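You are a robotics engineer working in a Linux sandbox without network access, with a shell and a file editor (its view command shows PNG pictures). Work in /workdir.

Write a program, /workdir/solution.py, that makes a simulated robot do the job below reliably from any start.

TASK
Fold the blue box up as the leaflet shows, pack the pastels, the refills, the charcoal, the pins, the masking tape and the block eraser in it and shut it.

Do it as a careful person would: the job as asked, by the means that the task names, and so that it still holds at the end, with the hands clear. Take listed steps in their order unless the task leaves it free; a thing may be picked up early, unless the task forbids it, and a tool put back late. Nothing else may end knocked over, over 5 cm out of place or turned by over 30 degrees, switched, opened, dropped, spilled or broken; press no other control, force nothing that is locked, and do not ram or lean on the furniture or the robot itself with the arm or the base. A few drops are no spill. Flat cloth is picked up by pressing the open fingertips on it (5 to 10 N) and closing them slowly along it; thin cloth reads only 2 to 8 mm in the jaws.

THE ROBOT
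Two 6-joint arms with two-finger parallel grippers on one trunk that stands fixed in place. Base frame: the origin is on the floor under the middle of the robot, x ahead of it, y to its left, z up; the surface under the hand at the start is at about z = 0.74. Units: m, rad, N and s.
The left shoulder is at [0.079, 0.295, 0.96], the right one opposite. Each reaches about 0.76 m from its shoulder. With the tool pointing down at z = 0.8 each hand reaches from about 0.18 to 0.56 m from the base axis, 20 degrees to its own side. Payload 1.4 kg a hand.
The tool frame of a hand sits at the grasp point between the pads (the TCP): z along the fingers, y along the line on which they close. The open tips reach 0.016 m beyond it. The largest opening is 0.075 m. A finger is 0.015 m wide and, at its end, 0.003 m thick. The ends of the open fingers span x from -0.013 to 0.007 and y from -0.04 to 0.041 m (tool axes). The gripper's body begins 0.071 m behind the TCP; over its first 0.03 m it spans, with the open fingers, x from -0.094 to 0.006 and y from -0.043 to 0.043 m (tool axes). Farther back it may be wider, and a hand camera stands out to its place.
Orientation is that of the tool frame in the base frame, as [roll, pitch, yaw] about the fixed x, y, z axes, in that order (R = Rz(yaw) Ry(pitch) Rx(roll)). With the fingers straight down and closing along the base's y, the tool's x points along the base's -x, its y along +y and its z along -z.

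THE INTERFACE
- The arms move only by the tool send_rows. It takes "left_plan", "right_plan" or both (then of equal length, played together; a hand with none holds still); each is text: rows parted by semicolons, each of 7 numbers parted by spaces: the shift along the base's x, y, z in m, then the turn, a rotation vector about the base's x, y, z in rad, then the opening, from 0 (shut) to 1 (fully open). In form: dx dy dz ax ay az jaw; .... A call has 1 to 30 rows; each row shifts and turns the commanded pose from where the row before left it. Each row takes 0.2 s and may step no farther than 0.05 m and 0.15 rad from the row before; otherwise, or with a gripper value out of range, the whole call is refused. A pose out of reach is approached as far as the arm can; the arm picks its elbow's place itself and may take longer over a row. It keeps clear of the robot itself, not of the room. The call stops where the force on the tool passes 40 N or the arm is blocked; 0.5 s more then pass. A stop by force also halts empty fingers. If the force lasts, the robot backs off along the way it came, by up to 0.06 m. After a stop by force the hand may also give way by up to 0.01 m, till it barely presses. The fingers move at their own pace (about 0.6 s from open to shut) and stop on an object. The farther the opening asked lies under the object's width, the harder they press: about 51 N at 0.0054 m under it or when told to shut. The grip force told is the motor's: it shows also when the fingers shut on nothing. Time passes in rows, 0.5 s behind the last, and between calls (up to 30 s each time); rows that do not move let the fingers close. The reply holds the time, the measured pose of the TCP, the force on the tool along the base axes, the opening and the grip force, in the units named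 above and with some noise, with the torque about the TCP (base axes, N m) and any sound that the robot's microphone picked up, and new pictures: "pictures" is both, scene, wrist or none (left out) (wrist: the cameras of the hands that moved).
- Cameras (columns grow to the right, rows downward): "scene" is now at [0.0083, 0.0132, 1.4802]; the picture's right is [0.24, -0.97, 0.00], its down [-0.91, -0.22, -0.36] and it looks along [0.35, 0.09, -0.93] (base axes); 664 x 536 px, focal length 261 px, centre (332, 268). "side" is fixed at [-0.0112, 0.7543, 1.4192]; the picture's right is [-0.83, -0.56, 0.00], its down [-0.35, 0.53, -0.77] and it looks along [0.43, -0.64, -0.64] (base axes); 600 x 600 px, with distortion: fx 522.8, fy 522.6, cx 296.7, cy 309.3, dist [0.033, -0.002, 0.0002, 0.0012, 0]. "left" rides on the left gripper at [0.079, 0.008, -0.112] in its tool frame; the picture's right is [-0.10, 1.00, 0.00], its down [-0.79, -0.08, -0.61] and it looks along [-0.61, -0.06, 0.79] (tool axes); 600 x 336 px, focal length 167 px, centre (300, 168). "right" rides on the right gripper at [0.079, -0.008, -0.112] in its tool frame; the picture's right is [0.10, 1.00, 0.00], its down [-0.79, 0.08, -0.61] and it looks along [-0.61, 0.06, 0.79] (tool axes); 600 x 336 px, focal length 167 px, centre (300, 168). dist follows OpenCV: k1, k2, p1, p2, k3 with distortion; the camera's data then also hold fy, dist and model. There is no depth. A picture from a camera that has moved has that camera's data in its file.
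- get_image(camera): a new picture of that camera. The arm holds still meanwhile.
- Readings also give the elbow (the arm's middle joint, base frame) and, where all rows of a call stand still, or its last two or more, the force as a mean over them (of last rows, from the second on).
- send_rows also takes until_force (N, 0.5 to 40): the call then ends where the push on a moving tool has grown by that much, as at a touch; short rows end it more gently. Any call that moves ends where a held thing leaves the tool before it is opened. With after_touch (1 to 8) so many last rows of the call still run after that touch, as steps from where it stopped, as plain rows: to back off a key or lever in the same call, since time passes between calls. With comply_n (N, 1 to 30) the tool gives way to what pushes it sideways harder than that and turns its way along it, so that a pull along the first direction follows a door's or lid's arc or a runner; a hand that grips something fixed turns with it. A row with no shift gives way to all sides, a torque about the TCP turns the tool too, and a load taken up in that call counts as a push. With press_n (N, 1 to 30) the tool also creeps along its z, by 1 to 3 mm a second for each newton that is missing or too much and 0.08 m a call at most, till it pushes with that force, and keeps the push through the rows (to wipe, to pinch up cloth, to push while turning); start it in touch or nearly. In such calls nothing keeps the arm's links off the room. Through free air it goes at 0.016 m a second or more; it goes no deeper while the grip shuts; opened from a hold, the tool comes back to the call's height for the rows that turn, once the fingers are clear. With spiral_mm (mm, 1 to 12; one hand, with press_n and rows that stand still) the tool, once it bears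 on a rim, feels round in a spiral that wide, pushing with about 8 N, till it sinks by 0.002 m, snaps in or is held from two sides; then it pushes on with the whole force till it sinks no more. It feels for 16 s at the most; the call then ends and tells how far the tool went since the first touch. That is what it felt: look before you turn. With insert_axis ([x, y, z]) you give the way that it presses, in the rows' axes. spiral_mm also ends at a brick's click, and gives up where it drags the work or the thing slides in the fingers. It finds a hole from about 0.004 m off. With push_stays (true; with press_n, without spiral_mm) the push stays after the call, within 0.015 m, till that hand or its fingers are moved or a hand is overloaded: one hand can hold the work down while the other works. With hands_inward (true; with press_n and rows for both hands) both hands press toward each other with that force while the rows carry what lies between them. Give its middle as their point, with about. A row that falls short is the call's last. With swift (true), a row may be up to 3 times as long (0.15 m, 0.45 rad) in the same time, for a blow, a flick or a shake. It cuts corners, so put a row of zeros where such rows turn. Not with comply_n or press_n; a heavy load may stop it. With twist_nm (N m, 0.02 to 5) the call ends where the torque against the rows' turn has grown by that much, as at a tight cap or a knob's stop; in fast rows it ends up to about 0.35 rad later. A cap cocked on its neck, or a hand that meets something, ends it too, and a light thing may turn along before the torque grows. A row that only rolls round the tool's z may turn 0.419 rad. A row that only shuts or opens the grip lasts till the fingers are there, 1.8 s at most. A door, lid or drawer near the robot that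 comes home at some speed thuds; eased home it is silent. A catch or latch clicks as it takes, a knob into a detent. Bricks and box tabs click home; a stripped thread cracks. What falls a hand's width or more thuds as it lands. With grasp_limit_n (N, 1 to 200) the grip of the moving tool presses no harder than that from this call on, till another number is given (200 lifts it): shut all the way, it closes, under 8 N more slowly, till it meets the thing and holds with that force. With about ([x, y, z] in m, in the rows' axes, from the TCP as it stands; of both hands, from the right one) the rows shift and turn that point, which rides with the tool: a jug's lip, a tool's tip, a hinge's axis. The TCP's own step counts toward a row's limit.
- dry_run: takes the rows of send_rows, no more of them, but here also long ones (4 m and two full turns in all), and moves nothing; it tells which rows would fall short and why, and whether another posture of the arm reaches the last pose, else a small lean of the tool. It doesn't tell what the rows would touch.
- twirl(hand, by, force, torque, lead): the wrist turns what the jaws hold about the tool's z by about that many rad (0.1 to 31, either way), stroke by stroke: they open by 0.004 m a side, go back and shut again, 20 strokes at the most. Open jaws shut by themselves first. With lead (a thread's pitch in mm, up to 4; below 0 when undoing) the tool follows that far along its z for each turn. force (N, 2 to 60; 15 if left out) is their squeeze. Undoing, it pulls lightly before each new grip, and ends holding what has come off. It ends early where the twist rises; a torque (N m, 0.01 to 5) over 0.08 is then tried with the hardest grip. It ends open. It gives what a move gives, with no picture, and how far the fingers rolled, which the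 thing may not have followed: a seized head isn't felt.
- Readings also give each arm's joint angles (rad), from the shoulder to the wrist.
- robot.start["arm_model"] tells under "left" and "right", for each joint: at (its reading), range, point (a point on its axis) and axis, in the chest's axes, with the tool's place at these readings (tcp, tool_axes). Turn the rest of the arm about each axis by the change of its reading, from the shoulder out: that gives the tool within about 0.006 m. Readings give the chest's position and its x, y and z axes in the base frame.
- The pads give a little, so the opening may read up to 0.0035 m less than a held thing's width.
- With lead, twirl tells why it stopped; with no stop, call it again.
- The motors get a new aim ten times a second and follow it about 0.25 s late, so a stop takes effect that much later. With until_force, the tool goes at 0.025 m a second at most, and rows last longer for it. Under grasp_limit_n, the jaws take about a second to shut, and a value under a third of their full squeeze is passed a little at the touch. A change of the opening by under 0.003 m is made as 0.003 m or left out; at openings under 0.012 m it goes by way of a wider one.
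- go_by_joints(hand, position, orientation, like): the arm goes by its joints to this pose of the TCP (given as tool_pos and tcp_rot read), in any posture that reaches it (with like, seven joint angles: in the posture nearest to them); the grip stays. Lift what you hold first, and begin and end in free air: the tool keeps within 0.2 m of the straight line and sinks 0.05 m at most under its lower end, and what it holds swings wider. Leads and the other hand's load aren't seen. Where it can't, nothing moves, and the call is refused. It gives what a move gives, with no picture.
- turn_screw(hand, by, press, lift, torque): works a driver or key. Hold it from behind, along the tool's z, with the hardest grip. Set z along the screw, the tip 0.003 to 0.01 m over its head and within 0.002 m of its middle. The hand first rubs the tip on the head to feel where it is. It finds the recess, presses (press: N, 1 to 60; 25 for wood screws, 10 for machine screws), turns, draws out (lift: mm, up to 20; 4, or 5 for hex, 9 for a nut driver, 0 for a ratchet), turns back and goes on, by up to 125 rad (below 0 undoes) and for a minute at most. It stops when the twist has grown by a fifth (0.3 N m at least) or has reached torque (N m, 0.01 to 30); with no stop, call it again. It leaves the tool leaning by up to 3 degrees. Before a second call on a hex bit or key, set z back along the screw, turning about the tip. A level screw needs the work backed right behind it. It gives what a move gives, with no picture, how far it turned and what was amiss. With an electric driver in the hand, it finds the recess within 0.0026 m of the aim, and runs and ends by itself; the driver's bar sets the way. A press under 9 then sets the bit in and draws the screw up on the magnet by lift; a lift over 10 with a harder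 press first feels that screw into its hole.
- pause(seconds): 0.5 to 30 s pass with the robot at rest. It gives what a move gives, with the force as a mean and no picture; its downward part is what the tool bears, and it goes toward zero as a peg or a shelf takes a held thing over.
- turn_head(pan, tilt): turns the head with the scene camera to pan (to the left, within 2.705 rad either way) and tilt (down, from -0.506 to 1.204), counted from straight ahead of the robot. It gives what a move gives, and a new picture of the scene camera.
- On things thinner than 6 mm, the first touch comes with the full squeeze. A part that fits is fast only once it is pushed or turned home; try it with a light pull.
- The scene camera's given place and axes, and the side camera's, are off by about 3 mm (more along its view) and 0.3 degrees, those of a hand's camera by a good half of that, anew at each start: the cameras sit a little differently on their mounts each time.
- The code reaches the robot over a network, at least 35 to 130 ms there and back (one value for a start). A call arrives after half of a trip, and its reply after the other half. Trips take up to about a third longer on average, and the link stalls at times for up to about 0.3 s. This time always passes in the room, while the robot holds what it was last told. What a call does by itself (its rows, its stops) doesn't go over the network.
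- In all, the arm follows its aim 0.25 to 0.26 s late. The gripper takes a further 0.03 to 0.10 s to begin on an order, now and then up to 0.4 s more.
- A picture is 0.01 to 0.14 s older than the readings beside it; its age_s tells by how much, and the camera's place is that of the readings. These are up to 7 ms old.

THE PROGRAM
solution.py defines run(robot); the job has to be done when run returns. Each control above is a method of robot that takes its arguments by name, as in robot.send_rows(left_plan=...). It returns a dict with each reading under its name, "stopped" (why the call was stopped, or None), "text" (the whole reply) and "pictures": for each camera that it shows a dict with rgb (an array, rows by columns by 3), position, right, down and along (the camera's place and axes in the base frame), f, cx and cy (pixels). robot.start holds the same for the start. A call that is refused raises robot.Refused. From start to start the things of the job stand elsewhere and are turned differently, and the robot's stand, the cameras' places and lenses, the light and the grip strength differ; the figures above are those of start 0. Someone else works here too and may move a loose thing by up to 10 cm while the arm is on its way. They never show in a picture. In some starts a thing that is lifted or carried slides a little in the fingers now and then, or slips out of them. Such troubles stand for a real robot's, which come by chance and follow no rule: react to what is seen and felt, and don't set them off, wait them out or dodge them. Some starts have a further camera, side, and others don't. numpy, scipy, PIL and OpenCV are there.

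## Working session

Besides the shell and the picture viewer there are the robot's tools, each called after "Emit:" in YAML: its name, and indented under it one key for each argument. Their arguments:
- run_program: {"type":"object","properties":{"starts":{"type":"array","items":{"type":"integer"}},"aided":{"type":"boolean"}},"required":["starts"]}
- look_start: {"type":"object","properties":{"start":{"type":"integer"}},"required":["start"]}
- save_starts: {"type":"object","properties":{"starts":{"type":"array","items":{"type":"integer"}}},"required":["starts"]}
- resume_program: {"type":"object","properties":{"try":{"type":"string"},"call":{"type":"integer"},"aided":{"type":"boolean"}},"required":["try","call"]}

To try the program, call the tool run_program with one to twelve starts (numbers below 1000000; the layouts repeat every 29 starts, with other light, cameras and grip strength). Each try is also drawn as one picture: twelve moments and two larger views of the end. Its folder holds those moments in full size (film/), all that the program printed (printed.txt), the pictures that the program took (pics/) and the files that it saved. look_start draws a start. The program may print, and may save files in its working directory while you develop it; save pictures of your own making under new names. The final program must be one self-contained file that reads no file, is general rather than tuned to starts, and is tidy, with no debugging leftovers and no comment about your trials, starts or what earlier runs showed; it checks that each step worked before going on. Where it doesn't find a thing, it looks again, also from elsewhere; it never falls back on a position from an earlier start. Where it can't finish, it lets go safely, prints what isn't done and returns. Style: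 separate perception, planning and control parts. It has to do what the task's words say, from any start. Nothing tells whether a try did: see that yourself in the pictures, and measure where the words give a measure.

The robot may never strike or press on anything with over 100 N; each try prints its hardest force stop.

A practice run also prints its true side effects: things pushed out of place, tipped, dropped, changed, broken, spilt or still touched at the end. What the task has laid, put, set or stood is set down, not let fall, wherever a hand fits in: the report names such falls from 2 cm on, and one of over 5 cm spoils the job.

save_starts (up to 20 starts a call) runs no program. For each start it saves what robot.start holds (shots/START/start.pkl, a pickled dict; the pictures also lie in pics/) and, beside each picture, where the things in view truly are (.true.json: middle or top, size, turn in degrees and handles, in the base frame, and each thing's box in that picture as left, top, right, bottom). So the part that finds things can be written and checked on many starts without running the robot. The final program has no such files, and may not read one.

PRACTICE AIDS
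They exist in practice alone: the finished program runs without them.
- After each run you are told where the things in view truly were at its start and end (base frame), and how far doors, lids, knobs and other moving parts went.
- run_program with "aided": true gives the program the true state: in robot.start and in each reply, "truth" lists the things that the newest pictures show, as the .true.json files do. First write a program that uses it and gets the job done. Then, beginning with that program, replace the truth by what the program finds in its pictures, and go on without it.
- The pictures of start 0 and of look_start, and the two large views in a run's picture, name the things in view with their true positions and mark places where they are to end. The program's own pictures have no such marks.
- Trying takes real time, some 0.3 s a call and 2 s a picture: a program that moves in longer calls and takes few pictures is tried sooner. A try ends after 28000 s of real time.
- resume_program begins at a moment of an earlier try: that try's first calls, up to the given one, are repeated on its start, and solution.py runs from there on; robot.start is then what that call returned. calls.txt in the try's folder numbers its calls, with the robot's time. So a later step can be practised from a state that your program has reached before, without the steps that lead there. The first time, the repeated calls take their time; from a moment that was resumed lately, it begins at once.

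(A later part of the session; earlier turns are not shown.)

Emit:
run_program:
  starts: [242,243,244,245,246,247,248,249,250,251,252,253]

```text
start 242: the program ran to its end; ended at 2310 s after 1055 calls; force stops 2, the hardest at 47 N; side effects: goods pad1 was pushed out of place; picture: runs/136_start242/film.png
truly, at the start (base frame, m): blue box middle [0.499, -0.008, 0.741], turned 2.0 degrees; pastels middle [0.362, 0.369, 0.753], turned -64.0 degrees; blue box inside top [0.499, -0.006, 0.743], turned 2.0 degrees; refills middle [0.41, -0.303, 0.753], turned -89.0 degrees; charcoal middle [0.441, 0.4, 0.753], turned -74.0 degrees; pins middle [0.495, -0.307, 0.753], turned -99.0 degrees; masking tape middle [0.52, 0.431, 0.754], turned -65.0 degrees; block eraser middle [0.58, -0.311, 0.753], turned -90.0 degrees; blue box left lid wing middle [0.381, 0.181, 0.741], turned to 0.0 degrees (shut 90.0, open 0.0); blue box left back ear middle [0.375, 0.084, 0.741], turned to 0.0 degrees (shut 90.0, open 0.0); blue box lid middle [0.491, 0.182, 0.741], turned to 0.0 degrees (shut 90.0, open 0.0); blue box left side middle [0.379, -0.013, 0.741], turned to 0.0 degrees (shut 90.0, open 0.0); blue box back wall middle [0.495, 0.09, 0.741], turned to -0.0 degrees (shut 90.0, open 0.0); blue box lid flap middle [0.487, 0.27, 0.741], turned to 0.0 degrees (shut 90.0, open 0.0); cork pad middle [0.495, -0.307, 0.742], turned -93.0 degrees; felt pad middle [0.441, 0.4, 0.742], turned -68.0 degrees
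truly, at the end (base frame, m): blue box middle [0.383, -0.129, 0.741], turned -6.0 degrees; pastels middle [0.337, -0.101, 0.751], turned -6.0 degrees; blue box inside top [0.384, -0.127, 0.743], turned -6.0 degrees; refills middle [0.426, -0.146, 0.751], turned -7.0 degrees; charcoal middle [0.341, -0.152, 0.751], turned -6.0 degrees; pins middle [0.446, -0.109, 0.751], turned -45.0 degrees; masking tape middle [0.402, -0.088, 0.752], turned -73.0 degrees; block eraser middle [0.422, -0.174, 0.751], turned -4.0 degrees; felt pad middle [0.443, 0.409, 0.742], turned -70.0 degrees; blue box wall top middle [0.375, -0.199, 0.789], turned to 88.4 degrees (shut 90.0, open 0.0); blue box left front ear middle [0.308, -0.191, 0.765], turned to 89.6 degrees (shut 90.0, open 0.0); blue box front wall middle [0.375, -0.202, 0.765], turned to 89.4 degrees (shut 90.0, open 0.0); cork pad middle [0.435, -0.27, 0.742], turned -95.0 degrees; blue box inner wall middle [0.376, -0.195, 0.766], turned to 90.7 degrees (shut 90.0, open 0.0); blue box lid flap middle [0.376, -0.191, 0.768], turned to 86.4 degrees (shut 90.0, open 0.0); blue box right front ear middle [0.442, -0.207, 0.765], turned to 89.6 degrees (shut 90.0, open 0.0)
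truly, parts that move: blue box left lid wing turns from 90 (shut) to 0 (open) degrees: 0 at the start, 0 to 151.6 on the way, 87.8 at the end; blue box left back ear turns from 90 (shut) to 0 (open) degrees: 0 at the start, -43.2 to 156.5 on the way, 89.4 at the end; blue box lid turns from 90 (shut) to 0 (open) degrees: 0 at the start, -1.1 to 95.1 on the way, 93.2 at the end; blue box left side turns from 90 (shut) to 0 (open) degrees: 0 at the start, 0 to 152 on the way, 89.7 at the end; blue box back wall turns from 90 (shut) to 0 (open) degrees: -0 at the start, -1.1 to 90.6 on the way, 87.5 at the end; blue box lid flap turns from 90 (shut) to 0 (open) degrees: 0 at the start, 0 to 141.4 on the way, 86.4 at the end; blue box left front ear turns from 90 (shut) to 0 (open) degrees: -0 at the start, -42.7 to 146.3 on the way, 89.6 at the end; blue box front wall turns from 90 (shut) to 0 (open) degrees: -0 at the start, -1.2 to 90.5 on the way, 89.4 at the end
The box is packed and shut.

start 243: the program ran to its end; ended at 1557 s after 714 calls; force stops 0; side effects: none; picture: runs/136_start243/film.png
truly, at the start (base frame, m): blue box middle [0.442, -0.112, 0.741], turned 6.0 degrees; pastels middle [0.335, 0.273, 0.753], turned -92.0 degrees; blue box inside top [0.442, -0.111, 0.743], turned 6.0 degrees; refills middle [0.307, -0.39, 0.753], turned -79.0 degrees; charcoal middle [0.42, 0.265, 0.753], turned -102.0 degrees; pins middle [0.392, -0.38, 0.753], turned -89.0 degrees; masking tape middle [0.504, 0.256, 0.754], turned -93.0 degrees; block eraser middle [0.476, -0.37, 0.753], turned -80.0 degrees; blue box left lid wing middle [0.311, 0.067, 0.741], turned to 0.0 degrees (shut 90.0, open 0.0); blue box left front ear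 middle [0.334, -0.225, 0.741], turned to -0.0 degrees (shut 90.0, open 0.0); blue box wall top middle [0.456, -0.236, 0.741], turned to -0.0 degrees (shut 90.0, open 0.0); blue box front wall middle [0.453, -0.21, 0.741], turned to -0.0 degrees (shut 90.0, open 0.0); blue box inner wall middle [0.459, -0.262, 0.741], turned to 0.0 degrees (shut 90.0, open 0.0); blue box lid middle [0.421, 0.077, 0.741], turned to 0.0 degrees (shut 90.0, open 0.0); blue box left back ear middle [0.312, -0.029, 0.741], turned to 0.0 degrees (shut 90.0, open 0.0); blue box lid flap middle [0.411, 0.164, 0.741], turned to 0.0 degrees (shut 90.0, open 0.0)
truly, at the end (base frame, m): blue box middle [0.379, -0.132, 0.741], turned 7.0 degrees; pastels middle [0.329, -0.114, 0.751], turned 7.0 degrees; blue box inside top [0.378, -0.13, 0.743], turned 7.0 degrees; refills middle [0.422, -0.14, 0.751], turned 7.0 degrees; charcoal middle [0.34, -0.165, 0.751], turned 7.0 degrees; pins middle [0.433, -0.096, 0.751], turned -81.0 degrees; masking tape middle [0.385, -0.087, 0.752], turned -85.0 degrees; block eraser middle [0.427, -0.17, 0.751], turned 9.0 degrees; cork pad middle [0.392, -0.38, 0.742], turned -83.0 degrees; blue box left front ear middle [0.321, -0.211, 0.765], turned to 89.6 degrees (shut 90.0, open 0.0); blue box wall top middle [0.388, -0.202, 0.788], turned to 90.7 degrees (shut 90.0, open 0.0); felt pad middle [0.42, 0.265, 0.742], turned -96.0 degrees; blue box front wall middle [0.388, -0.205, 0.765], turned to 89.4 degrees (shut 90.0, open 0.0); blue box inner wall middle [0.387, -0.198, 0.765], turned to 88.5 degrees (shut 90.0, open 0.0); blue box lid flap middle [0.387, -0.194, 0.768], turned to 86.5 degrees (shut 90.0, open 0.0); blue box left side middle [0.283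, -0.144, 0.765], turned to 89.7 degrees (shut 90.0, open 0.0)
truly, parts that move: blue box left lid wing turns from 90 (shut) to 0 (open) degrees: 0 at the start, 0 to 151.2 on the way, 87.9 at the end; blue box left front ear turns from 90 (shut) to 0 (open) degrees: -0 at the start, -20.6 to 145.3 on the way, 89.6 at the end; blue box wall top turns from 90 (shut) to 0 (open) degrees: -0 at the start, -4.9 to 90.7 on the way, 90.7 at the end; blue box front wall turns from 90 (shut) to 0 (open) degrees: -0 at the start, -0.2 to 90.5 on the way, 89.4 at the end; blue box inner wall turns from 90 (shut) to 0 (open) degrees: 0 at the start, 0 to 118.1 on the way, 88.5 at the end; blue box lid turns from 90 (shut) to 0 (open) degrees: 0 at the start, -0.5 to 95.2 on the way, 93.1 at the end; blue box left back ear turns from 90 (shut) to 0 (open) degrees: 0 at the start, -20.9 to 157.1 on the way, 89.6 at the end; blue box lid flap turns from 90 (shut) to 0 (open) degrees: 0 at the start, 0 to 138.4 on the way, 86.5 at the end
The box is packed and shut.

start 244: the program ran to its end; ended at 1624 s after 752 calls; force stops 0; side effects: none; picture: runs/136_start244/film.png
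truly, at the start (base frame, m): blue box middle [0.494, -0.007, 0.741], turned 9.0 degrees; pastels middle [0.398, 0.354, 0.753], turned -83.0 degrees; blue box inside top [0.493, -0.005, 0.743], turned 9.0 degrees; refills middle [0.422, -0.254, 0.753], turned -165.0 degrees; charcoal middle [0.483, 0.359, 0.753], turned -93.0 degrees; pins middle [0.439, -0.338, 0.753], turned -175.0 degrees; masking tape middle [0.568, 0.364, 0.754], turned -84.0 degrees; block eraser middle [0.456, -0.421, 0.753], turned -166.0 degrees; blue box left lid wing middle [0.354, 0.166, 0.741], turned to 0.0 degrees (shut 90.0, open 0.0); blue box left back ear middle [0.36, 0.07, 0.741], turned to 0.0 degrees (shut 90.0, open 0.0); blue box left side middle [0.375, -0.026, 0.741], turned to 0.0 degrees (shut 90.0, open 0.0); blue box lid middle [0.463, 0.181, 0.741], turned to 0.0 degrees (shut 90.0, open 0.0); blue box back wall middle [0.478, 0.09, 0.741], turned to -0.0 degrees (shut 90.0, open 0.0); blue box lid flap middle [0.449, 0.268, 0.741], turned to 0.0 degrees (shut 90.0, open 0.0); blue box left front ear middle [0.391, -0.125, 0.741], turned to -0.0 degrees (shut 90.0, open 0.0); blue box right lid wing middle [0.571, 0.201, 0.741], turned to 0.0 degrees (shut 90.0, open 0.0)
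truly, at the end (base frame, m): blue box middle [0.424, -0.049, 0.741], turned 3.0 degrees; pastels middle [0.376, -0.029, 0.751], turned 4.0 degrees; blue box inside top [0.424, -0.048, 0.743], turned 3.0 degrees; refills middle [0.469, -0.062, 0.751], turned -177.0 degrees; charcoal middle [0.382, -0.078, 0.751], turned 3.0 degrees; pins middle [0.482, -0.017, 0.751], turned -172.0 degrees; masking tape middle [0.439, -0.005, 0.752], turned 155.0 degrees; block eraser middle [0.469, -0.088, 0.751], turned 3.0 degrees; cork pad middle [0.439, -0.338, 0.742], turned -168.0 degrees; felt pad middle [0.495, 0.373, 0.742], turned -90.0 degrees; blue box left front ear middle [0.361, -0.124, 0.765], turned to 89.6 degrees (shut 90.0, open 0.0); blue box wall top middle [0.429, -0.12, 0.789], turned to 88.6 degrees (shut 90.0, open 0.0); blue box front wall middle [0.429, -0.124, 0.765], turned to 89.4 degrees (shut 90.0, open 0.0); blue box inner wall middle [0.428, -0.116, 0.766], turned to 90.5 degrees (shut 90.0, open 0.0); blue box lid flap middle [0.428, -0.112, 0.77], turned to 87.1 degrees (shut 90.0, open 0.0)
truly, parts that move: blue box left lid wing turns from 90 (shut) to 0 (open) degrees: 0 at the start, 0 to 153.5 on the way, 89.2 at the end; blue box left back ear turns from 90 (shut) to 0 (open) degrees: 0 at the start, -26.3 to 156.7 on the way, 90.1 at the end; blue box left side turns from 90 (shut) to 0 (open) degrees: 0 at the start, 0 to 147.1 on the way, 89.6 at the end; blue box lid turns from 90 (shut) to 0 (open) degrees: 0 at the start, -0.1 to 94.3 on the way, 92.5 at the end; blue box back wall turns from 90 (shut) to 0 (open) degrees: -0 at the start, -0.8 to 90.6 on the way, 88.4 at the end; blue box lid flap turns from 90 (shut) to 0 (open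) degrees: 0 at the start, 0 to 139.4 on the way, 87.1 at the end; blue box left front ear turns from 90 (shut) to 0 (open) degrees: -0 at the start, -25.8 to 145.3 on the way, 89.6 at the end; blue box right lid wing turns from 90 (shut) to 0 (open) degrees: 0 at the start, 0 to 153.2 on the way, 89.2 at the end
The box is packed and shut.

start 245: the program ran to its end; ended at 1811 s after 812 calls; force stops 0; side effects: none; picture: runs/136_start245/film.png
truly, at the start (base frame, m): blue box middle [0.424, -0.102, 0.741], turned -13.0 degrees; pastels middle [0.472, 0.266, 0.753], turned 94.0 degrees; blue box inside top [0.424, -0.1, 0.743], turned -13.0 degrees; refills middle [0.271, -0.377, 0.753], turned -87.0 degrees; charcoal middle [0.387, 0.266, 0.753], turned 84.0 degrees; pins middle [0.356, -0.379, 0.753], turned -97.0 degrees; masking tape middle [0.302, 0.265, 0.754], turned 93.0 degrees; block eraser middle [0.441, -0.381, 0.753], turned -88.0 degrees; blue box inner wall middle [0.39, -0.249, 0.741], turned to 0.0 degrees (shut 90.0, open 0.0); blue box wall top middle [0.396, -0.224, 0.741], turned to -0.0 degrees (shut 90.0, open 0.0); blue box left back ear middle [0.329, 0.019, 0.741], turned to 0.0 degrees (shut 90.0, open 0.0); blue box front wall middle [0.402, -0.197, 0.741], turned to -0.0 degrees (shut 90.0, open 0.0); blue box left lid wing middle [0.36, 0.111, 0.741], turned to 0.0 degrees (shut 90.0, open 0.0); blue box left front ear middle [0.285, -0.173, 0.741], turned to -0.0 degrees (shut 90.0, open 0.0); cork pad middle [0.356, -0.379, 0.742], turned -91.0 degrees; blue box left side middle [0.307, -0.075, 0.741], turned to 0.0 degrees (shut 90.0, open 0.0)
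truly, at the end (base frame, m): blue box middle [0.376, -0.092, 0.741], turned 0.0 degrees; pastels middle [0.329, -0.073, 0.751], turned -180.0 degrees; blue box inside top [0.376, -0.09, 0.743], turned 0.0 degrees; refills middle [0.416, -0.109, 0.751], turned 0.0 degrees; charcoal middle [0.335, -0.122, 0.751], turned 0.0 degrees; pins middle [0.434, -0.065, 0.751], turned -97.0 degrees; masking tape middle [0.389, -0.052, 0.752], turned 89.0 degrees; block eraser middle [0.419, -0.134, 0.751], turned 2.0 degrees; cork pad middle [0.356, -0.379, 0.742], turned -91.0 degrees; felt pad middle [0.389, 0.285, 0.742], turned 86.0 degrees; blue box left front ear middle [0.308, -0.163, 0.765], turned to 89.6 degrees (shut 90.0, open 0.0); blue box wall top middle [0.376, -0.163, 0.789], turned to 88.8 degrees (shut 90.0, open 0.0); rocker button middle [0.53, -0.53, 0.748], turned -90.0 degrees; blue box front wall middle [0.376, -0.166, 0.765], turned to 89.4 degrees (shut 90.0, open 0.0); blue box inner wall middle [0.376, -0.159, 0.766], turned to 90.4 degrees (shut 90.0, open 0.0); blue box lid flap middle [0.376, -0.155, 0.769], turned to 86.6 degrees (shut 90.0, open 0.0)
truly, parts that move: blue box inner wall turns from 90 (shut) to 0 (open) degrees: 0 at the start, -8.2 to 124 on the way, 90.4 at the end; blue box wall top turns from 90 (shut) to 0 (open) degrees: -0 at the start, -3.2 to 90.3 on the way, 88.8 at the end; blue box left back ear turns from 90 (shut) to 0 (open) degrees: 0 at the start, -27.1 to 156.4 on the way, 89.4 at the end; blue box front wall turns from 90 (shut) to 0 (open) degrees: -0 at the start, -0.2 to 90.7 on the way, 89.4 at the end; blue box left lid wing turns from 90 (shut) to 0 (open) degrees: 0 at the start, 0 to 152.2 on the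 way, 88.4 at the end; blue box left front ear turns from 90 (shut) to 0 (open) degrees: -0 at the start, -26.6 to 145.5 on the way, 89.6 at the end; blue box left side turns from 90 (shut) to 0 (open) degrees: 0 at the start, 0 to 147.5 on the way, 89.7 at the end; blue box lid turns from 90 (shut) to 0 (open) degrees: 0 at the start, -0.5 to 95 on the way, 93 at the end
The box is packed and shut.

start 246: the program ran to its end; ended at 1385 s after 618 calls; force stops 3, the hardest at 51 N; side effects: goods pad0 was pushed out of place; picture: runs/136_start246/film.png
truly, at the start (base frame, m): blue box middle [0.481, 0.011, 0.741], turned 3.0 degrees; pastels middle [0.65, 0.408, 0.753], turned 94.0 degrees; blue box inside top [0.481, 0.012, 0.743], turned 3.0 degrees; refills middle [0.379, -0.25, 0.753], turned -91.0 degrees; charcoal middle [0.565, 0.409, 0.753], turned 84.0 degrees; pins middle [0.464, -0.258, 0.753], turned -101.0 degrees; masking tape middle [0.48, 0.41, 0.754], turned 93.0 degrees; block eraser middle [0.548, -0.266, 0.753], turned -92.0 degrees; blue box left lid wing middle [0.361, 0.197, 0.741], turned to 0.0 degrees (shut 90.0, open 0.0); blue box left back ear middle [0.356, 0.101, 0.741], turned to 0.0 degrees (shut 90.0, open 0.0); blue box lid middle [0.471, 0.201, 0.741], turned to 0.0 degrees (shut 90.0, open 0.0); blue box back wall middle [0.476, 0.108, 0.741], turned to -0.0 degrees (shut 90.0, open 0.0); blue box lid flap middle [0.466, 0.289, 0.741], turned to 0.0 degrees (shut 90.0, open 0.0); blue box left side middle [0.361, 0.004, 0.741], turned to 0.0 degrees (shut 90.0, open 0.0); blue box right lid wing middle [0.58, 0.21, 0.741], turned to 0.0 degrees (shut 90.0, open 0.0); cork pad middle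 [0.464, -0.258, 0.742], turned -95.0 degrees
truly, at the end (base frame, m): blue box middle [0.395, -0.06, 0.742], turned -2.0 degrees; pastels middle [0.72, 0.423, 0.753], turned 112.0 degrees; blue box inside top [0.396, -0.059, 0.743], turned -2.0 degrees; refills middle [0.379, -0.25, 0.753], turned -91.0 degrees; charcoal middle [0.639, 0.398, 0.753], turned 102.0 degrees; pins middle [0.464, -0.258, 0.753], turned -101.0 degrees; masking tape middle [0.558, 0.371, 0.754], turned 111.0 degrees; block eraser middle [0.548, -0.266, 0.753], turned -92.0 degrees; blue box lid flap middle [0.405, 0.204, 0.76], turned to 72.7 degrees (shut 90.0, open 0.0); cork pad middle [0.464, -0.258, 0.742], turned -95.0 degrees; blue box left front ear middle [0.325, -0.129, 0.765], turned to 89.6 degrees (shut 90.0, open 0.0); blue box wall top middle [0.393, -0.131, 0.789], turned to 90.4 degrees (shut 90.0, open 0.0); blue box left lid wing middle [0.31, 0.136, 0.759], turned to 88.2 degrees (shut 90.0, open 0.0); blue box front wall middle [0.393, -0.135, 0.765], turned to 89.4 degrees (shut 90.0, open 0.0); blue box inner wall middle [0.393, -0.128, 0.765], turned to 88.7 degrees (shut 90.0, open 0.0); blue box lid middle [0.402, 0.13, 0.742], turned to 0.1 degrees (shut 90.0, open 0.0)
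truly, parts that move: blue box left lid wing turns from 90 (shut) to 0 (open) degrees: 0 at the start, 0 to 151.7 on the way, 88.2 at the end; blue box left back ear turns from 90 (shut) to 0 (open) degrees: 0 at the start, -32.1 to 157.1 on the way, 90.5 at the end; blue box lid turns from 90 (shut) to 0 (open) degrees: 0 at the start, -0.3 to 3 on the way, 0.1 at the end; blue box back wall turns from 90 (shut) to 0 (open) degrees: -0 at the start, -3.1 to 2.4 on the way, -0 at the end; blue box lid flap turns from 90 (shut) to 0 (open) degrees: 0 at the start, 0 to 142 on the way, 72.7 at the end; blue box left side turns from 90 (shut) to 0 (open) degrees: 0 at the start, 0 to 149.2 on the way, 89.4 at the end; blue box right lid wing turns from 90 (shut) to 0 (open) degrees: 0 at the start, 0 to 153.5 on the way, 89.5 at the end; blue box left front ear turns from 90 (shut) to 0 (open) degrees: -0 at the start, -31.5 to 144.6 on the way, 89.6 at the end
Not done: pack the pastels; pack the refills; pack the charcoal; pack the pins; pack the masking tape; pack the block eraser; check the near lid wing; check the far lid wing; check the contents; raise the back wall; shut the lid

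start 247: the program ran to its end; ended at 1530 s after 714 calls; force stops 0; side effects: none; picture: runs/136_start247/film.png
truly, at the start (base frame, m): blue box middle [0.461, -0.035, 0.741], turned 5.0 degrees; pastels middle [0.296, 0.383, 0.753], turned -89.0 degrees; blue box inside top [0.461, -0.033, 0.743], turned 5.0 degrees; refills middle [0.513, -0.319, 0.753], turned -76.0 degrees; charcoal middle [0.381, 0.378, 0.753], turned -99.0 degrees; pins middle [0.597, -0.304, 0.753], turned -86.0 degrees; masking tape middle [0.466, 0.373, 0.754], turned -90.0 degrees; block eraser middle [0.681, -0.289, 0.753], turned -77.0 degrees; blue box left lid wing middle [0.334, 0.147, 0.741], turned to 0.0 degrees (shut 90.0, open 0.0); blue box lid flap middle [0.435, 0.242, 0.741], turned to 0.0 degrees (shut 90.0, open 0.0); blue box lid middle [0.443, 0.155, 0.741], turned to 0.0 degrees (shut 90.0, open 0.0); blue box left back ear middle [0.333, 0.051, 0.741], turned to 0.0 degrees (shut 90.0, open 0.0); blue box back wall middle [0.452, 0.063, 0.741], turned to -0.0 degrees (shut 90.0, open 0.0); felt pad middle [0.381, 0.378, 0.742], turned -93.0 degrees; blue box right lid wing middle [0.552, 0.168, 0.741], turned to 0.0 degrees (shut 90.0, open 0.0); blue box left side middle [0.342, -0.046, 0.741], turned to 0.0 degrees (shut 90.0, open 0.0)
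truly, at the end (base frame, m): blue box middle [0.359, -0.095, 0.741], turned -4.0 degrees; pastels middle [0.313, -0.071, 0.751], turned -3.0 degrees; blue box inside top [0.359, -0.094, 0.743], turned -4.0 degrees; refills middle [0.399, -0.107, 0.751], turned 0.0 degrees; charcoal middle [0.317, -0.12, 0.751], turned -3.0 degrees; pins middle [0.425, -0.072, 0.751], turned -29.0 degrees; masking tape middle [0.384, -0.054, 0.752], turned 116.0 degrees; block eraser middle [0.397, -0.131, 0.751], turned 0.0 degrees; felt pad middle [0.381, 0.378, 0.742], turned -93.0 degrees; blue box wall top middle [0.355, -0.166, 0.789], turned to 89.3 degrees (shut 90.0, open 0.0); blue box left front ear middle [0.287, -0.162, 0.765], turned to 89.6 degrees (shut 90.0, open 0.0); blue box front wall middle [0.354, -0.169, 0.765], turned to 89.4 degrees (shut 90.0, open 0.0); blue box inner wall middle [0.355, -0.162, 0.766], turned to 89.9 degrees (shut 90.0, open 0.0); blue box lid flap middle [0.355, -0.158, 0.77], turned to 87.0 degrees (shut 90.0, open 0.0); blue box right front ear middle [0.422, -0.17, 0.765], turned to 89.6 degrees (shut 90.0, open 0.0); rocker button middle [0.58, -0.43, 0.748], turned -90.0 degrees
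truly, parts that move: blue box left lid wing turns from 90 (shut) to 0 (open) degrees: 0 at the start, 0 to 150.7 on the way, 87.7 at the end; blue box lid flap turns from 90 (shut) to 0 (open) degrees: 0 at the start, 0 to 148.3 on the way, 87 at the end; blue box lid turns from 90 (shut) to 0 (open) degrees: 0 at the start, -0.4 to 94.4 on the way, 92.5 at the end; blue box left back ear turns from 90 (shut) to 0 (open) degrees: 0 at the start, -46.1 to 157.3 on the way, 89.4 at the end; blue box back wall turns from 90 (shut) to 0 (open) degrees: -0 at the start, -1.6 to 90.6 on the way, 87.3 at the end; blue box right lid wing turns from 90 (shut) to 0 (open) degrees: 0 at the start, 0 to 152.2 on the way, 88.4 at the end; blue box left side turns from 90 (shut) to 0 (open) degrees: 0 at the start, 0 to 152.8 on the way, 89.6 at the end; blue box left front ear turns from 90 (shut) to 0 (open) degrees: -0 at the start, -45.6 to 146.3 on the way, 89.6 at the end
The box is packed and shut.

start 248: the program ran to its end; ended at 1495 s after 698 calls; force stops 0; side effects: none; picture: runs/136_start248/film.png
truly, at the start (base frame, m): blue box middle [0.465, -0.056, 0.741], turned -19.0 degrees; pastels middle [0.431, 0.383, 0.753], turned -84.0 degrees; blue box inside top [0.465, -0.054, 0.743], turned -19.0 degrees; refills middle [0.592, -0.382, 0.753], turned 81.0 degrees; charcoal middle [0.516, 0.386, 0.753], turned -94.0 degrees; pins middle [0.509, -0.364, 0.753], turned 71.0 degrees; masking tape middle [0.601, 0.389, 0.754], turned -85.0 degrees; block eraser middle [0.427, -0.345, 0.753], turned 80.0 degrees; cork pad middle [0.509, -0.364, 0.742], turned 77.0 degrees; square button middle [0.58, -0.535, 0.748], turned -90.0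 degrees; rocker button middle [0.58, -0.48, 0.748], turned -90.0 degrees; handset back shell middle [0.553, -0.69, 0.75], turned -90.0 degrees; big round button middle [0.63, -0.535, 0.748], turned -90.0 degrees; felt pad middle [0.516, 0.386, 0.742], turned -88.0 degrees; square button middle [0.63, -0.48, 0.748], turned -90.0 degrees; blue box inner wall middle [0.415, -0.198, 0.741], turned to 0.0 degrees (shut 90.0, open 0.0)
truly, at the end (base frame, m): blue box middle [0.385, -0.102, 0.741], turned 6.0 degrees; pastels middle [0.338, -0.085, 0.751], turned 6.0 degrees; blue box inside top [0.385, -0.1, 0.743], turned 6.0 degrees; refills middle [0.428, -0.115, 0.751], turned -174.0 degrees; charcoal middle [0.347, -0.132, 0.751], turned 6.0 degrees; pins middle [0.437, -0.071, 0.751], turned 77.0 degrees; masking tape middle [0.394, -0.06, 0.752], turned -80.0 degrees; block eraser middle [0.432, -0.139, 0.751], turned -176.0 degrees; blue box left front ear middle [0.325, -0.179, 0.765], turned to 89.6 degrees (shut 90.0, open 0.0); blue box wall top middle [0.392, -0.172, 0.788], turned to 93.7 degrees (shut 90.0, open 0.0); cork pad middle [0.509, -0.364, 0.742], turned 77.0 degrees; felt pad middle [0.516, 0.386, 0.742], turned -88.0 degrees; blue box front wall middle [0.392, -0.176, 0.765], turned to 89.5 degrees (shut 90.0, open 0.0); blue box inner wall middle [0.392, -0.169, 0.765], turned to 86.8 degrees (shut 90.0, open 0.0); blue box lid flap middle [0.391, -0.165, 0.766], turned to 84.3 degrees (shut 90.0, open 0.0); blue box left side middle [0.289, -0.111, 0.765], turned to 89.7 degrees (shut 90.0, open 0.0)
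truly, parts that move: blue box inner wall turns from 90 (shut) to 0 (open) degrees: 0 at the start, 0 to 109.2 on the way, 86.8 at the end; blue box wall top turns from 90 (shut) to 0 (open) degrees: -0 at the start, -2.5 to 110.5 on the way, 93.7 at the end; blue box left lid wing turns from 90 (shut) to 0 (open) degrees: 0 at the start, 0 to 154.7 on the way, 89.4 at the end; blue box left front ear turns from 90 (shut) to 0 (open) degrees: -0 at the start, -35.8 to 146.2 on the way, 89.6 at the end; blue box front wall turns from 90 (shut) to 0 (open) degrees: -0 at the start, -0.3 to 90.5 on the way, 89.5 at the end; blue box lid turns from 90 (shut) to 0 (open) degrees: 0 at the start, -0.4 to 95.2 on the way, 93.9 at the end; blue box back wall turns from 90 (shut) to 0 (open) degrees: -0 at the start, -1.9 to 90.6 on the way, 87.5 at the end; blue box lid flap turns from 90 (shut) to 0 (open) degrees: 0 at the start, 0 to 144.2 on the way, 84.3 at the end
The box is packed and shut.

start 249: the program ran to its end; ended at 1631 s after 760 calls; force stops 0; side effects: none; picture: runs/136_start249/film.png
truly, at the start (base frame, m): blue box middle [0.427, -0.032, 0.741], turned -19.0 degrees; pastels middle [0.414, 0.355, 0.753], turned -94.0 degrees; blue box inside top [0.427, -0.031, 0.743], turned -19.0 degrees; refills middle [0.405, -0.332, 0.753], turned 138.0 degrees; charcoal middle [0.499, 0.342, 0.753], turned -104.0 degrees; pins middle [0.343, -0.391, 0.753], turned 127.0 degrees; masking tape middle [0.583, 0.33, 0.754], turned -95.0 degrees; block eraser middle [0.281, -0.45, 0.753], turned 137.0 degrees; blue box left lid wing middle [0.385, 0.186, 0.741], turned to 0.0 degrees (shut 90.0, open 0.0); blue box inner wall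 middle [0.378, -0.175, 0.741], turned to 0.0 degrees (shut 90.0, open 0.0); blue box wall top middle [0.386, -0.15, 0.741], turned to -0.0 degrees (shut 90.0, open 0.0); blue box left back ear middle [0.344, 0.098, 0.741], turned to 0.0 degrees (shut 90.0, open 0.0); blue box front wall middle [0.395, -0.125, 0.741], turned to -0.0 degrees (shut 90.0, open 0.0); blue box lid middle [0.488, 0.148, 0.741], turned to 0.0 degrees (shut 90.0, open 0.0); blue box right front ear middle [0.508, -0.166, 0.741], turned to -0.0 degrees (shut 90.0, open 0.0); blue box back wall middle [0.458, 0.06, 0.741], turned to -0.0 degrees (shut 90.0, open 0.0)
truly, at the end (base frame, m): blue box middle [0.37, -0.099, 0.741], turned -2.0 degrees; pastels middle [0.32, -0.076, 0.751], turned -1.0 degrees; blue box inside top [0.37, -0.097, 0.743], turned -2.0 degrees; refills middle [0.412, -0.116, 0.751], turned 178.0 degrees; charcoal middle [0.325, -0.125, 0.751], turned -2.0 degrees; pins middle [0.43, -0.073, 0.751], turned 127.0 degrees; masking tape middle [0.387, -0.057, 0.752], turned -5.0 degrees; block eraser middle [0.413, -0.142, 0.751], turned 1.0 degrees; cork pad middle [0.343, -0.391, 0.742], turned 133.0 degrees; blue box wall top middle [0.368, -0.17, 0.789], turned to 89.2 degrees (shut 90.0, open 0.0); blue box left front ear middle [0.3, -0.167, 0.765], turned to 89.6 degrees (shut 90.0, open 0.0); felt pad middle [0.5, 0.347, 0.742], turned -98.0 degrees; blue box front wall middle [0.368, -0.173, 0.765], turned to 89.4 degrees (shut 90.0, open 0.0); rocker button middle [0.53, -0.48, 0.748], turned -90.0 degrees; blue box inner wall middle [0.368, -0.166, 0.766], turned to 89.9 degrees (shut 90.0, open 0.0); blue box lid flap middle [0.368, -0.161, 0.77], turned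 to 87.0 degrees (shut 90.0, open 0.0)
truly, parts that move: blue box left lid wing turns from 90 (shut) to 0 (open) degrees: 0 at the start, 0 to 157 on the way, 91.3 at the end; blue box inner wall turns from 90 (shut) to 0 (open) degrees: 0 at the start, -3 to 118.3 on the way, 89.9 at the end; blue box wall top turns from 90 (shut) to 0 (open) degrees: -0 at the start, -1.7 to 93.6 on the way, 89.2 at the end; blue box left back ear turns from 90 (shut) to 0 (open) degrees: 0 at the start, -27.8 to 156.6 on the way, 89.7 at the end; blue box front wall turns from 90 (shut) to 0 (open) degrees: -0 at the start, -0.9 to 90.5 on the way, 89.4 at the end; blue box lid turns from 90 (shut) to 0 (open) degrees: 0 at the start, -0.4 to 93.4 on the way, 92.6 at the end; blue box right front ear turns from 90 (shut) to 0 (open) degrees: -0 at the start, -18 to 146 on the way, 89.6 at the end; blue box back wall turns from 90 (shut) to 0 (open) degrees: -0 at the start, -3.3 to 90.6 on the way, 88.7 at the end
The box is packed and shut.

start 250: the program ran to its end; ended at 1608 s after 737 calls; force stops 1, the hardest at 47 N; side effects: none; picture: runs/136_start250/film.png
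truly, at the start (base frame, m): blue box middle [0.495, -0.001, 0.741], turned 18.0 degrees; pastels middle [0.379, 0.394, 0.753], turned -85.0 degrees; blue box inside top [0.495, 0.001, 0.743], turned 18.0 degrees; refills middle [0.408, -0.298, 0.753], turned -77.0 degrees; charcoal middle [0.464, 0.396, 0.753], turned -95.0 degrees; pins middle [0.492, -0.285, 0.753], turned -87.0 degrees; masking tape middle [0.549, 0.398, 0.754], turned -86.0 degrees; block eraser middle [0.576, -0.273, 0.753], turned -78.0 degrees; blue box left front ear middle [0.412, -0.133, 0.741], turned to -0.0 degrees (shut 90.0, open 0.0); blue box left side middle [0.381, -0.038, 0.741], turned to 0.0 degrees (shut 90.0, open 0.0); blue box left back ear middle [0.351, 0.055, 0.741], turned to 0.0 degrees (shut 90.0, open 0.0); blue box front wall middle [0.526, -0.094, 0.741], turned to -0.0 degrees (shut 90.0, open 0.0); felt pad middle [0.464, 0.396, 0.742], turned -89.0 degrees; blue box wall top middle [0.534, -0.119, 0.741], turned to -0.0 degrees (shut 90.0, open 0.0); blue box inner wall middle [0.542, -0.144, 0.741], turned to 0.0 degrees (shut 90.0, open 0.0); cork pad middle [0.492, -0.285, 0.742], turned -81.0 degrees
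truly, at the end (base frame, m): blue box middle [0.375, -0.092, 0.741], turned 0.0 degrees; pastels middle [0.326, -0.07, 0.751], turned 2.0 degrees; blue box inside top [0.375, -0.09, 0.743], turned 0.0 degrees; refills middle [0.417, -0.107, 0.751], turned -1.0 degrees; charcoal middle [0.333, -0.12, 0.751], turned 0.0 degrees; pins middle [0.435, -0.062, 0.751], turned -88.0 degrees; masking tape middle [0.386, -0.048, 0.752], turned -84.0 degrees; block eraser middle [0.419, -0.133, 0.751], turned 2.0 degrees; felt pad middle [0.464, 0.396, 0.742], turned -89.0 degrees; blue box left front ear middle [0.308, -0.163, 0.765], turned to 89.6 degrees (shut 90.0, open 0.0); blue box wall top middle [0.375, -0.163, 0.788], turned to 91.1 degrees (shut 90.0, open 0.0); cork pad middle [0.492, -0.285, 0.742], turned -81.0 degrees; blue box front wall middle [0.375, -0.166, 0.765], turned to 89.4 degrees (shut 90.0, open 0.0); blue box inner wall middle [0.375, -0.159, 0.765], turned to 88.0 degrees (shut 90.0, open 0.0); blue box lid flap middle [0.375, -0.154, 0.769], turned to 86.9 degrees (shut 90.0, open 0.0); blue box right front ear middle [0.442, -0.162, 0.765], turned to 89.6 degrees (shut 90.0, open 0.0)
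truly, parts that move: blue box left front ear turns from 90 (shut) to 0 (open) degrees: -0 at the start, -34.1 to 145.7 on the way, 89.6 at the end; blue box left side turns from 90 (shut) to 0 (open) degrees: 0 at the start, 0 to 149.9 on the way, 89.6 at the end; blue box left back ear turns from 90 (shut) to 0 (open) degrees: 0 at the start, -34.7 to 155.8 on the way, 89.4 at the end; blue box front wall turns from 90 (shut) to 0 (open) degrees: -0 at the start, -0.2 to 90.5 on the way, 89.4 at the end; blue box wall top turns from 90 (shut) to 0 (open) degrees: -0 at the start, -0 to 92.3 on the way, 91.1 at the end; blue box inner wall turns from 90 (shut) to 0 (open) degrees: 0 at the start, -0.2 to 112.4 on the way, 88 at the end; blue box lid flap turns from 90 (shut) to 0 (open) degrees: 0 at the start, 0 to 144.9 on the way, 86.9 at the end; blue box left lid wing turns from 90 (shut) to 0 (open) degrees: 0 at the start, 0 to 154.3 on the way, 89.7 at the end
The box is packed and shut.

start 251: the program ran to its end; ended at 1889 s after 832 calls; force stops 1, the hardest at 40 N; side effects: none; picture: runs/136_start251/film.png
truly, at the start (base frame, m): blue box middle [0.486, 0.036, 0.741], turned 4.0 degrees; pastels middle [0.467, 0.422, 0.753], turned -89.0 degrees; blue box inside top [0.486, 0.037, 0.743], turned 4.0 degrees; refills middle [0.438, -0.275, 0.753], turned -70.0 degrees; charcoal middle [0.552, 0.418, 0.753], turned -99.0 degrees; pins middle [0.519, -0.251, 0.753], turned -80.0 degrees; masking tape middle [0.637, 0.414, 0.754], turned -90.0 degrees; block eraser middle [0.601, -0.227, 0.753], turned -71.0 degrees; blue box left lid wing middle [0.364, 0.221, 0.741], turned to 0.0 degrees (shut 90.0, open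 0.0); blue box left back ear middle [0.36, 0.124, 0.741], turned to 0.0 degrees (shut 90.0, open 0.0); blue box lid middle [0.473, 0.226, 0.741], turned to 0.0 degrees (shut 90.0, open 0.0); blue box back wall middle [0.48, 0.133, 0.741], turned to -0.0 degrees (shut 90.0, open 0.0); blue box left side middle [0.366, 0.027, 0.741], turned to 0.0 degrees (shut 90.0, open 0.0); blue box lid flap middle [0.467, 0.313, 0.741], turned to 0.0 degrees (shut 90.0, open 0.0); blue box right lid wing middle [0.583, 0.236, 0.741], turned to 0.0 degrees (shut 90.0, open 0.0); blue box right back ear middle [0.599, 0.141, 0.741], turned to 0.0 degrees (shut 90.0, open 0.0)
truly, at the end (base frame, m): blue box middle [0.431, -0.054, 0.741], turned 6.0 degrees; pastels middle [0.383, -0.037, 0.751], turned 7.0 degrees; blue box inside top [0.431, -0.052, 0.743], turned 6.0 degrees; refills middle [0.473, -0.064, 0.751], turned 5.0 degrees; charcoal middle [0.391, -0.086, 0.751], turned 6.0 degrees; pins middle [0.488, -0.024, 0.751], turned -12.0 degrees; masking tape middle [0.439, -0.009, 0.752], turned -85.0 degrees; block eraser middle [0.478, -0.095, 0.751], turned 8.0 degrees; felt pad middle [0.552, 0.418, 0.742], turned -93.0 degrees; blue box left front ear middle [0.371, -0.131, 0.765], turned to 89.6 degrees (shut 90.0, open 0.0); cork pad middle [0.525, -0.259, 0.742], turned -71.0 degrees; blue box wall top middle [0.438, -0.125, 0.789], turned to 88.7 degrees (shut 90.0, open 0.0); blue box front wall middle [0.438, -0.128, 0.765], turned to 89.4 degrees (shut 90.0, open 0.0); blue box inner wall middle [0.437, -0.121, 0.766], turned to 90.5 degrees (shut 90.0, open 0.0); blue box lid flap middle [0.437, -0.116, 0.768], turned to 86.4 degrees (shut 90.0, open 0.0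)
truly, parts that move: blue box left lid wing turns from 90 (shut) to 0 (open) degrees: 0 at the start, 0 to 153.5 on the way, 89.2 at the end; blue box left back ear turns from 90 (shut) to 0 (open) degrees: 0 at the start, -27.5 to 156.7 on the way, 89.4 at the end; blue box lid turns from 90 (shut) to 0 (open) degrees: 0 at the start, -0.5 to 94.9 on the way, 93.2 at the end; blue box back wall turns from 90 (shut) to 0 (open) degrees: -0 at the start, -1.5 to 90.6 on the way, 87.4 at the end; blue box left side turns from 90 (shut) to 0 (open) degrees: 0 at the start, 0 to 147.7 on the way, 89.7 at the end; blue box lid flap turns from 90 (shut) to 0 (open) degrees: 0 at the start, 0 to 140.3 on the way, 86.4 at the end; blue box right lid wing turns from 90 (shut) to 0 (open) degrees: 0 at the start, 0 to 151.7 on the way, 88.3 at the end; blue box right back ear turns from 90 (shut) to 0 (open) degrees: 0 at the start, -23 to 154.3 on the way, 89.4 at the end
The box is packed and shut.

start 252: the program ran to its end; ended at 1881 s after 841 calls; force stops 3, the hardest at 42 N; side effects: none; picture: runs/136_start252/film.png
truly, at the start (base frame, m): blue box middle [0.469, 0.044, 0.741], turned -13.0 degrees; pastels middle [0.45, 0.408, 0.753], turned 104.0 degrees; blue box inside top [0.47, 0.046, 0.743], turned -13.0 degrees; refills middle [0.43, -0.321, 0.753], turned 77.0 degrees; charcoal middle [0.366, 0.394, 0.753], turned 94.0 degrees; pins middle [0.349, -0.295, 0.753], turned 67.0 degrees; masking tape middle [0.282, 0.38, 0.754], turned 103.0 degrees; block eraser middle [0.267, -0.27, 0.753], turned 76.0 degrees; blue box left lid wing middle [0.404, 0.257, 0.741], turned to 0.0 degrees (shut 90.0, open 0.0); blue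 box left front ear middle [0.33, -0.027, 0.741], turned to -0.0 degrees (shut 90.0, open 0.0); blue box left back ear middle [0.373, 0.165, 0.741], turned to 0.0 degrees (shut 90.0, open 0.0); blue box inner wall middle [0.436, -0.103, 0.741], turned to 0.0 degrees (shut 90.0, open 0.0); blue box wall top middle [0.442, -0.077, 0.741], turned to -0.0 degrees (shut 90.0, open 0.0); blue box lid middle [0.511, 0.23, 0.741], turned to 0.0 degrees (shut 90.0, open 0.0); blue box front wall middle [0.448, -0.051, 0.741], turned to -0.0 degrees (shut 90.0, open 0.0); blue box back wall middle [0.49, 0.14, 0.741], turned to -0.0 degrees (shut 90.0, open 0.0)
truly, at the end (base frame, m): blue box middle [0.386, -0.113, 0.741], turned -1.0 degrees; pastels middle [0.338, -0.09, 0.751], turned -1.0 degrees; blue box inside top [0.386, -0.111, 0.743], turned -1.0 degrees; refills middle [0.425, -0.13, 0.751], turned -1.0 degrees; charcoal middle [0.341, -0.14, 0.751], turned -1.0 degrees; pins middle [0.443, -0.087, 0.751], turned 65.0 degrees; masking tape middle [0.397, -0.069, 0.752], turned 101.0 degrees; block eraser middle [0.427, -0.155, 0.751], turned 177.0 degrees; felt pad middle [0.366, 0.394, 0.742], turned 100.0 degrees; cork pad middle [0.348, -0.295, 0.742], turned 73.0 degrees; blue box left front ear middle [0.317, -0.182, 0.765], turned to 89.6 degrees (shut 90.0, open 0.0); blue box wall top middle [0.384, -0.184, 0.789], turned to 88.5 degrees (shut 90.0, open 0.0); blue box front wall middle [0.384, -0.187, 0.765], turned to 89.4 degrees (shut 90.0, open 0.0); rocker button middle [0.53, -0.43, 0.748], turned -90.0 degrees; square button middle [0.53, -0.485, 0.748], turned -90.0 degrees; blue box inner wall middle [0.385, -0.18, 0.766], turned to 90.6 degrees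 (shut 90.0, open 0.0)
truly, parts that move: blue box left lid wing turns from 90 (shut) to 0 (open) degrees: 0 at the start, -0.1 to 154 on the way, 89.2 at the end; blue box left front ear turns from 90 (shut) to 0 (open) degrees: -0 at the start, -33.6 to 145.8 on the way, 89.6 at the end; blue box left back ear turns from 90 (shut) to 0 (open) degrees: 0 at the start, -34.2 to 156.9 on the way, 89.4 at the end; blue box inner wall turns from 90 (shut) to 0 (open) degrees: 0 at the start, -9.4 to 123.4 on the way, 90.6 at the end; blue box wall top turns from 90 (shut) to 0 (open) degrees: -0 at the start, -0 to 90 on the way, 88.5 at the end; blue box lid turns from 90 (shut) to 0 (open) degrees: 0 at the start, -0.3 to 94.9 on the way, 93.1 at the end; blue box front wall turns from 90 (shut) to 0 (open) degrees: -0 at the start, -0.3 to 90.7 on the way, 89.4 at the end; blue box back wall turns from 90 (shut) to 0 (open) degrees: -0 at the start, -3.3 to 90.6 on the way, 87.3 at the end
The box is packed and shut.

start 253: the program ran to its end; ended at 1479 s after 678 calls; force stops 1, the hardest at 40 N; side effects: none; picture: runs/136_start253/film.png
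truly, at the start (base frame, m): blue box middle [0.445, -0.019, 0.741], turned 13.0 degrees; pastels middle [0.34, 0.435, 0.753], turned -110.0 degrees; blue box inside top [0.444, -0.017, 0.743], turned 13.0 degrees; refills middle [0.597, -0.294, 0.753], turned 91.0 degrees; charcoal middle [0.418, 0.401, 0.753], turned -120.0 degrees; pins middle [0.512, -0.291, 0.753], turned 81.0 degrees; masking tape middle [0.495, 0.366, 0.754], turned -111.0 degrees; block eraser middle [0.427, -0.287, 0.753], turned 90.0 degrees; blue box lid flap middle [0.381, 0.252, 0.741], turned to 0.0 degrees (shut 90.0, open 0.0); blue box left lid wing middle [0.294, 0.144, 0.741], turned to 0.0 degrees (shut 90.0, open 0.0); blue box lid middle [0.401, 0.167, 0.741], turned to 0.0 degrees (shut 90.0, open 0.0); blue box back wall middle [0.422, 0.077, 0.741], turned to -0.0 degrees (shut 90.0, open 0.0); blue box left back ear middle [0.306, 0.049, 0.741], turned to 0.0 degrees (shut 90.0, open 0.0); blue box right lid wing middle [0.507, 0.195, 0.741], turned to 0.0 degrees (shut 90.0, open 0.0); felt pad middle [0.418, 0.401, 0.742], turned -114.0 degrees; blue box right back ear middle [0.539, 0.103, 0.741], turned to 0.0 degrees (shut 90.0, open 0.0)
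truly, at the end (base frame, m): blue box middle [0.352, -0.086, 0.741], turned -6.0 degrees; pastels middle [0.307, -0.059, 0.751], turned 174.0 degrees; blue box inside top [0.352, -0.084, 0.743], turned -6.0 degrees; refills middle [0.392, -0.105, 0.751], turned -6.0 degrees; charcoal middle [0.309, -0.112, 0.751], turned 174.0 degrees; pins middle [0.414, -0.064, 0.751], turned 76.0 degrees; masking tape middle [0.371, -0.045, 0.752], turned -118.0 degrees; block eraser middle [0.389, -0.133, 0.751], turned 174.0 degrees; felt pad middle [0.418, 0.401, 0.742], turned -114.0 degrees; blue box wall top middle [0.344, -0.156, 0.789], turned to 89.4 degrees (shut 90.0, open 0.0); blue box left front ear middle [0.277, -0.149, 0.765], turned to 89.6 degrees (shut 90.0, open 0.0); blue box front wall middle [0.344, -0.159, 0.765], turned to 89.4 degrees (shut 90.0, open 0.0); blue box inner wall middle [0.345, -0.152, 0.765], turned to 89.7 degrees (shut 90.0, open 0.0); blue box lid flap middle [0.345, -0.148, 0.767], turned to 86.0 degrees (shut 90.0, open 0.0); cork pad middle [0.512, -0.291, 0.742], turned 88.0 degrees; blue box right front ear middle [0.411, -0.163, 0.765], turned to 89.6 degrees (shut 90.0, open 0.0)
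truly, parts that move: blue box lid flap turns from 90 (shut) to 0 (open) degrees: 0 at the start, 0 to 144.9 on the way, 86 at the end; blue box left lid wing turns from 90 (shut) to 0 (open) degrees: 0 at the start, 0 to 150.9 on the way, 87.8 at the end; blue box lid turns from 90 (shut) to 0 (open) degrees: 0 at the start, -0.4 to 95.2 on the way, 93.7 at the end; blue box back wall turns from 90 (shut) to 0 (open) degrees: -0 at the start, -1.4 to 90.6 on the way, 87.4 at the end; blue box left back ear turns from 90 (shut) to 0 (open) degrees: 0 at the start, -33 to 157 on the way, 89.5 at the end; blue box right lid wing turns from 90 (shut) to 0 (open) degrees: 0 at the start, 0 to 154.9 on the way, 89.9 at the end; blue box right back ear turns from 90 (shut) to 0 (open) degrees: 0 at the start, -18.6 to 154.8 on the way, 89.5 at the end; blue box left front ear turns from 90 (shut) to 0 (open) degrees: -0 at the start, -32.4 to 146.4 on the way, 89.6 at the end
The box is packed and shut.
```

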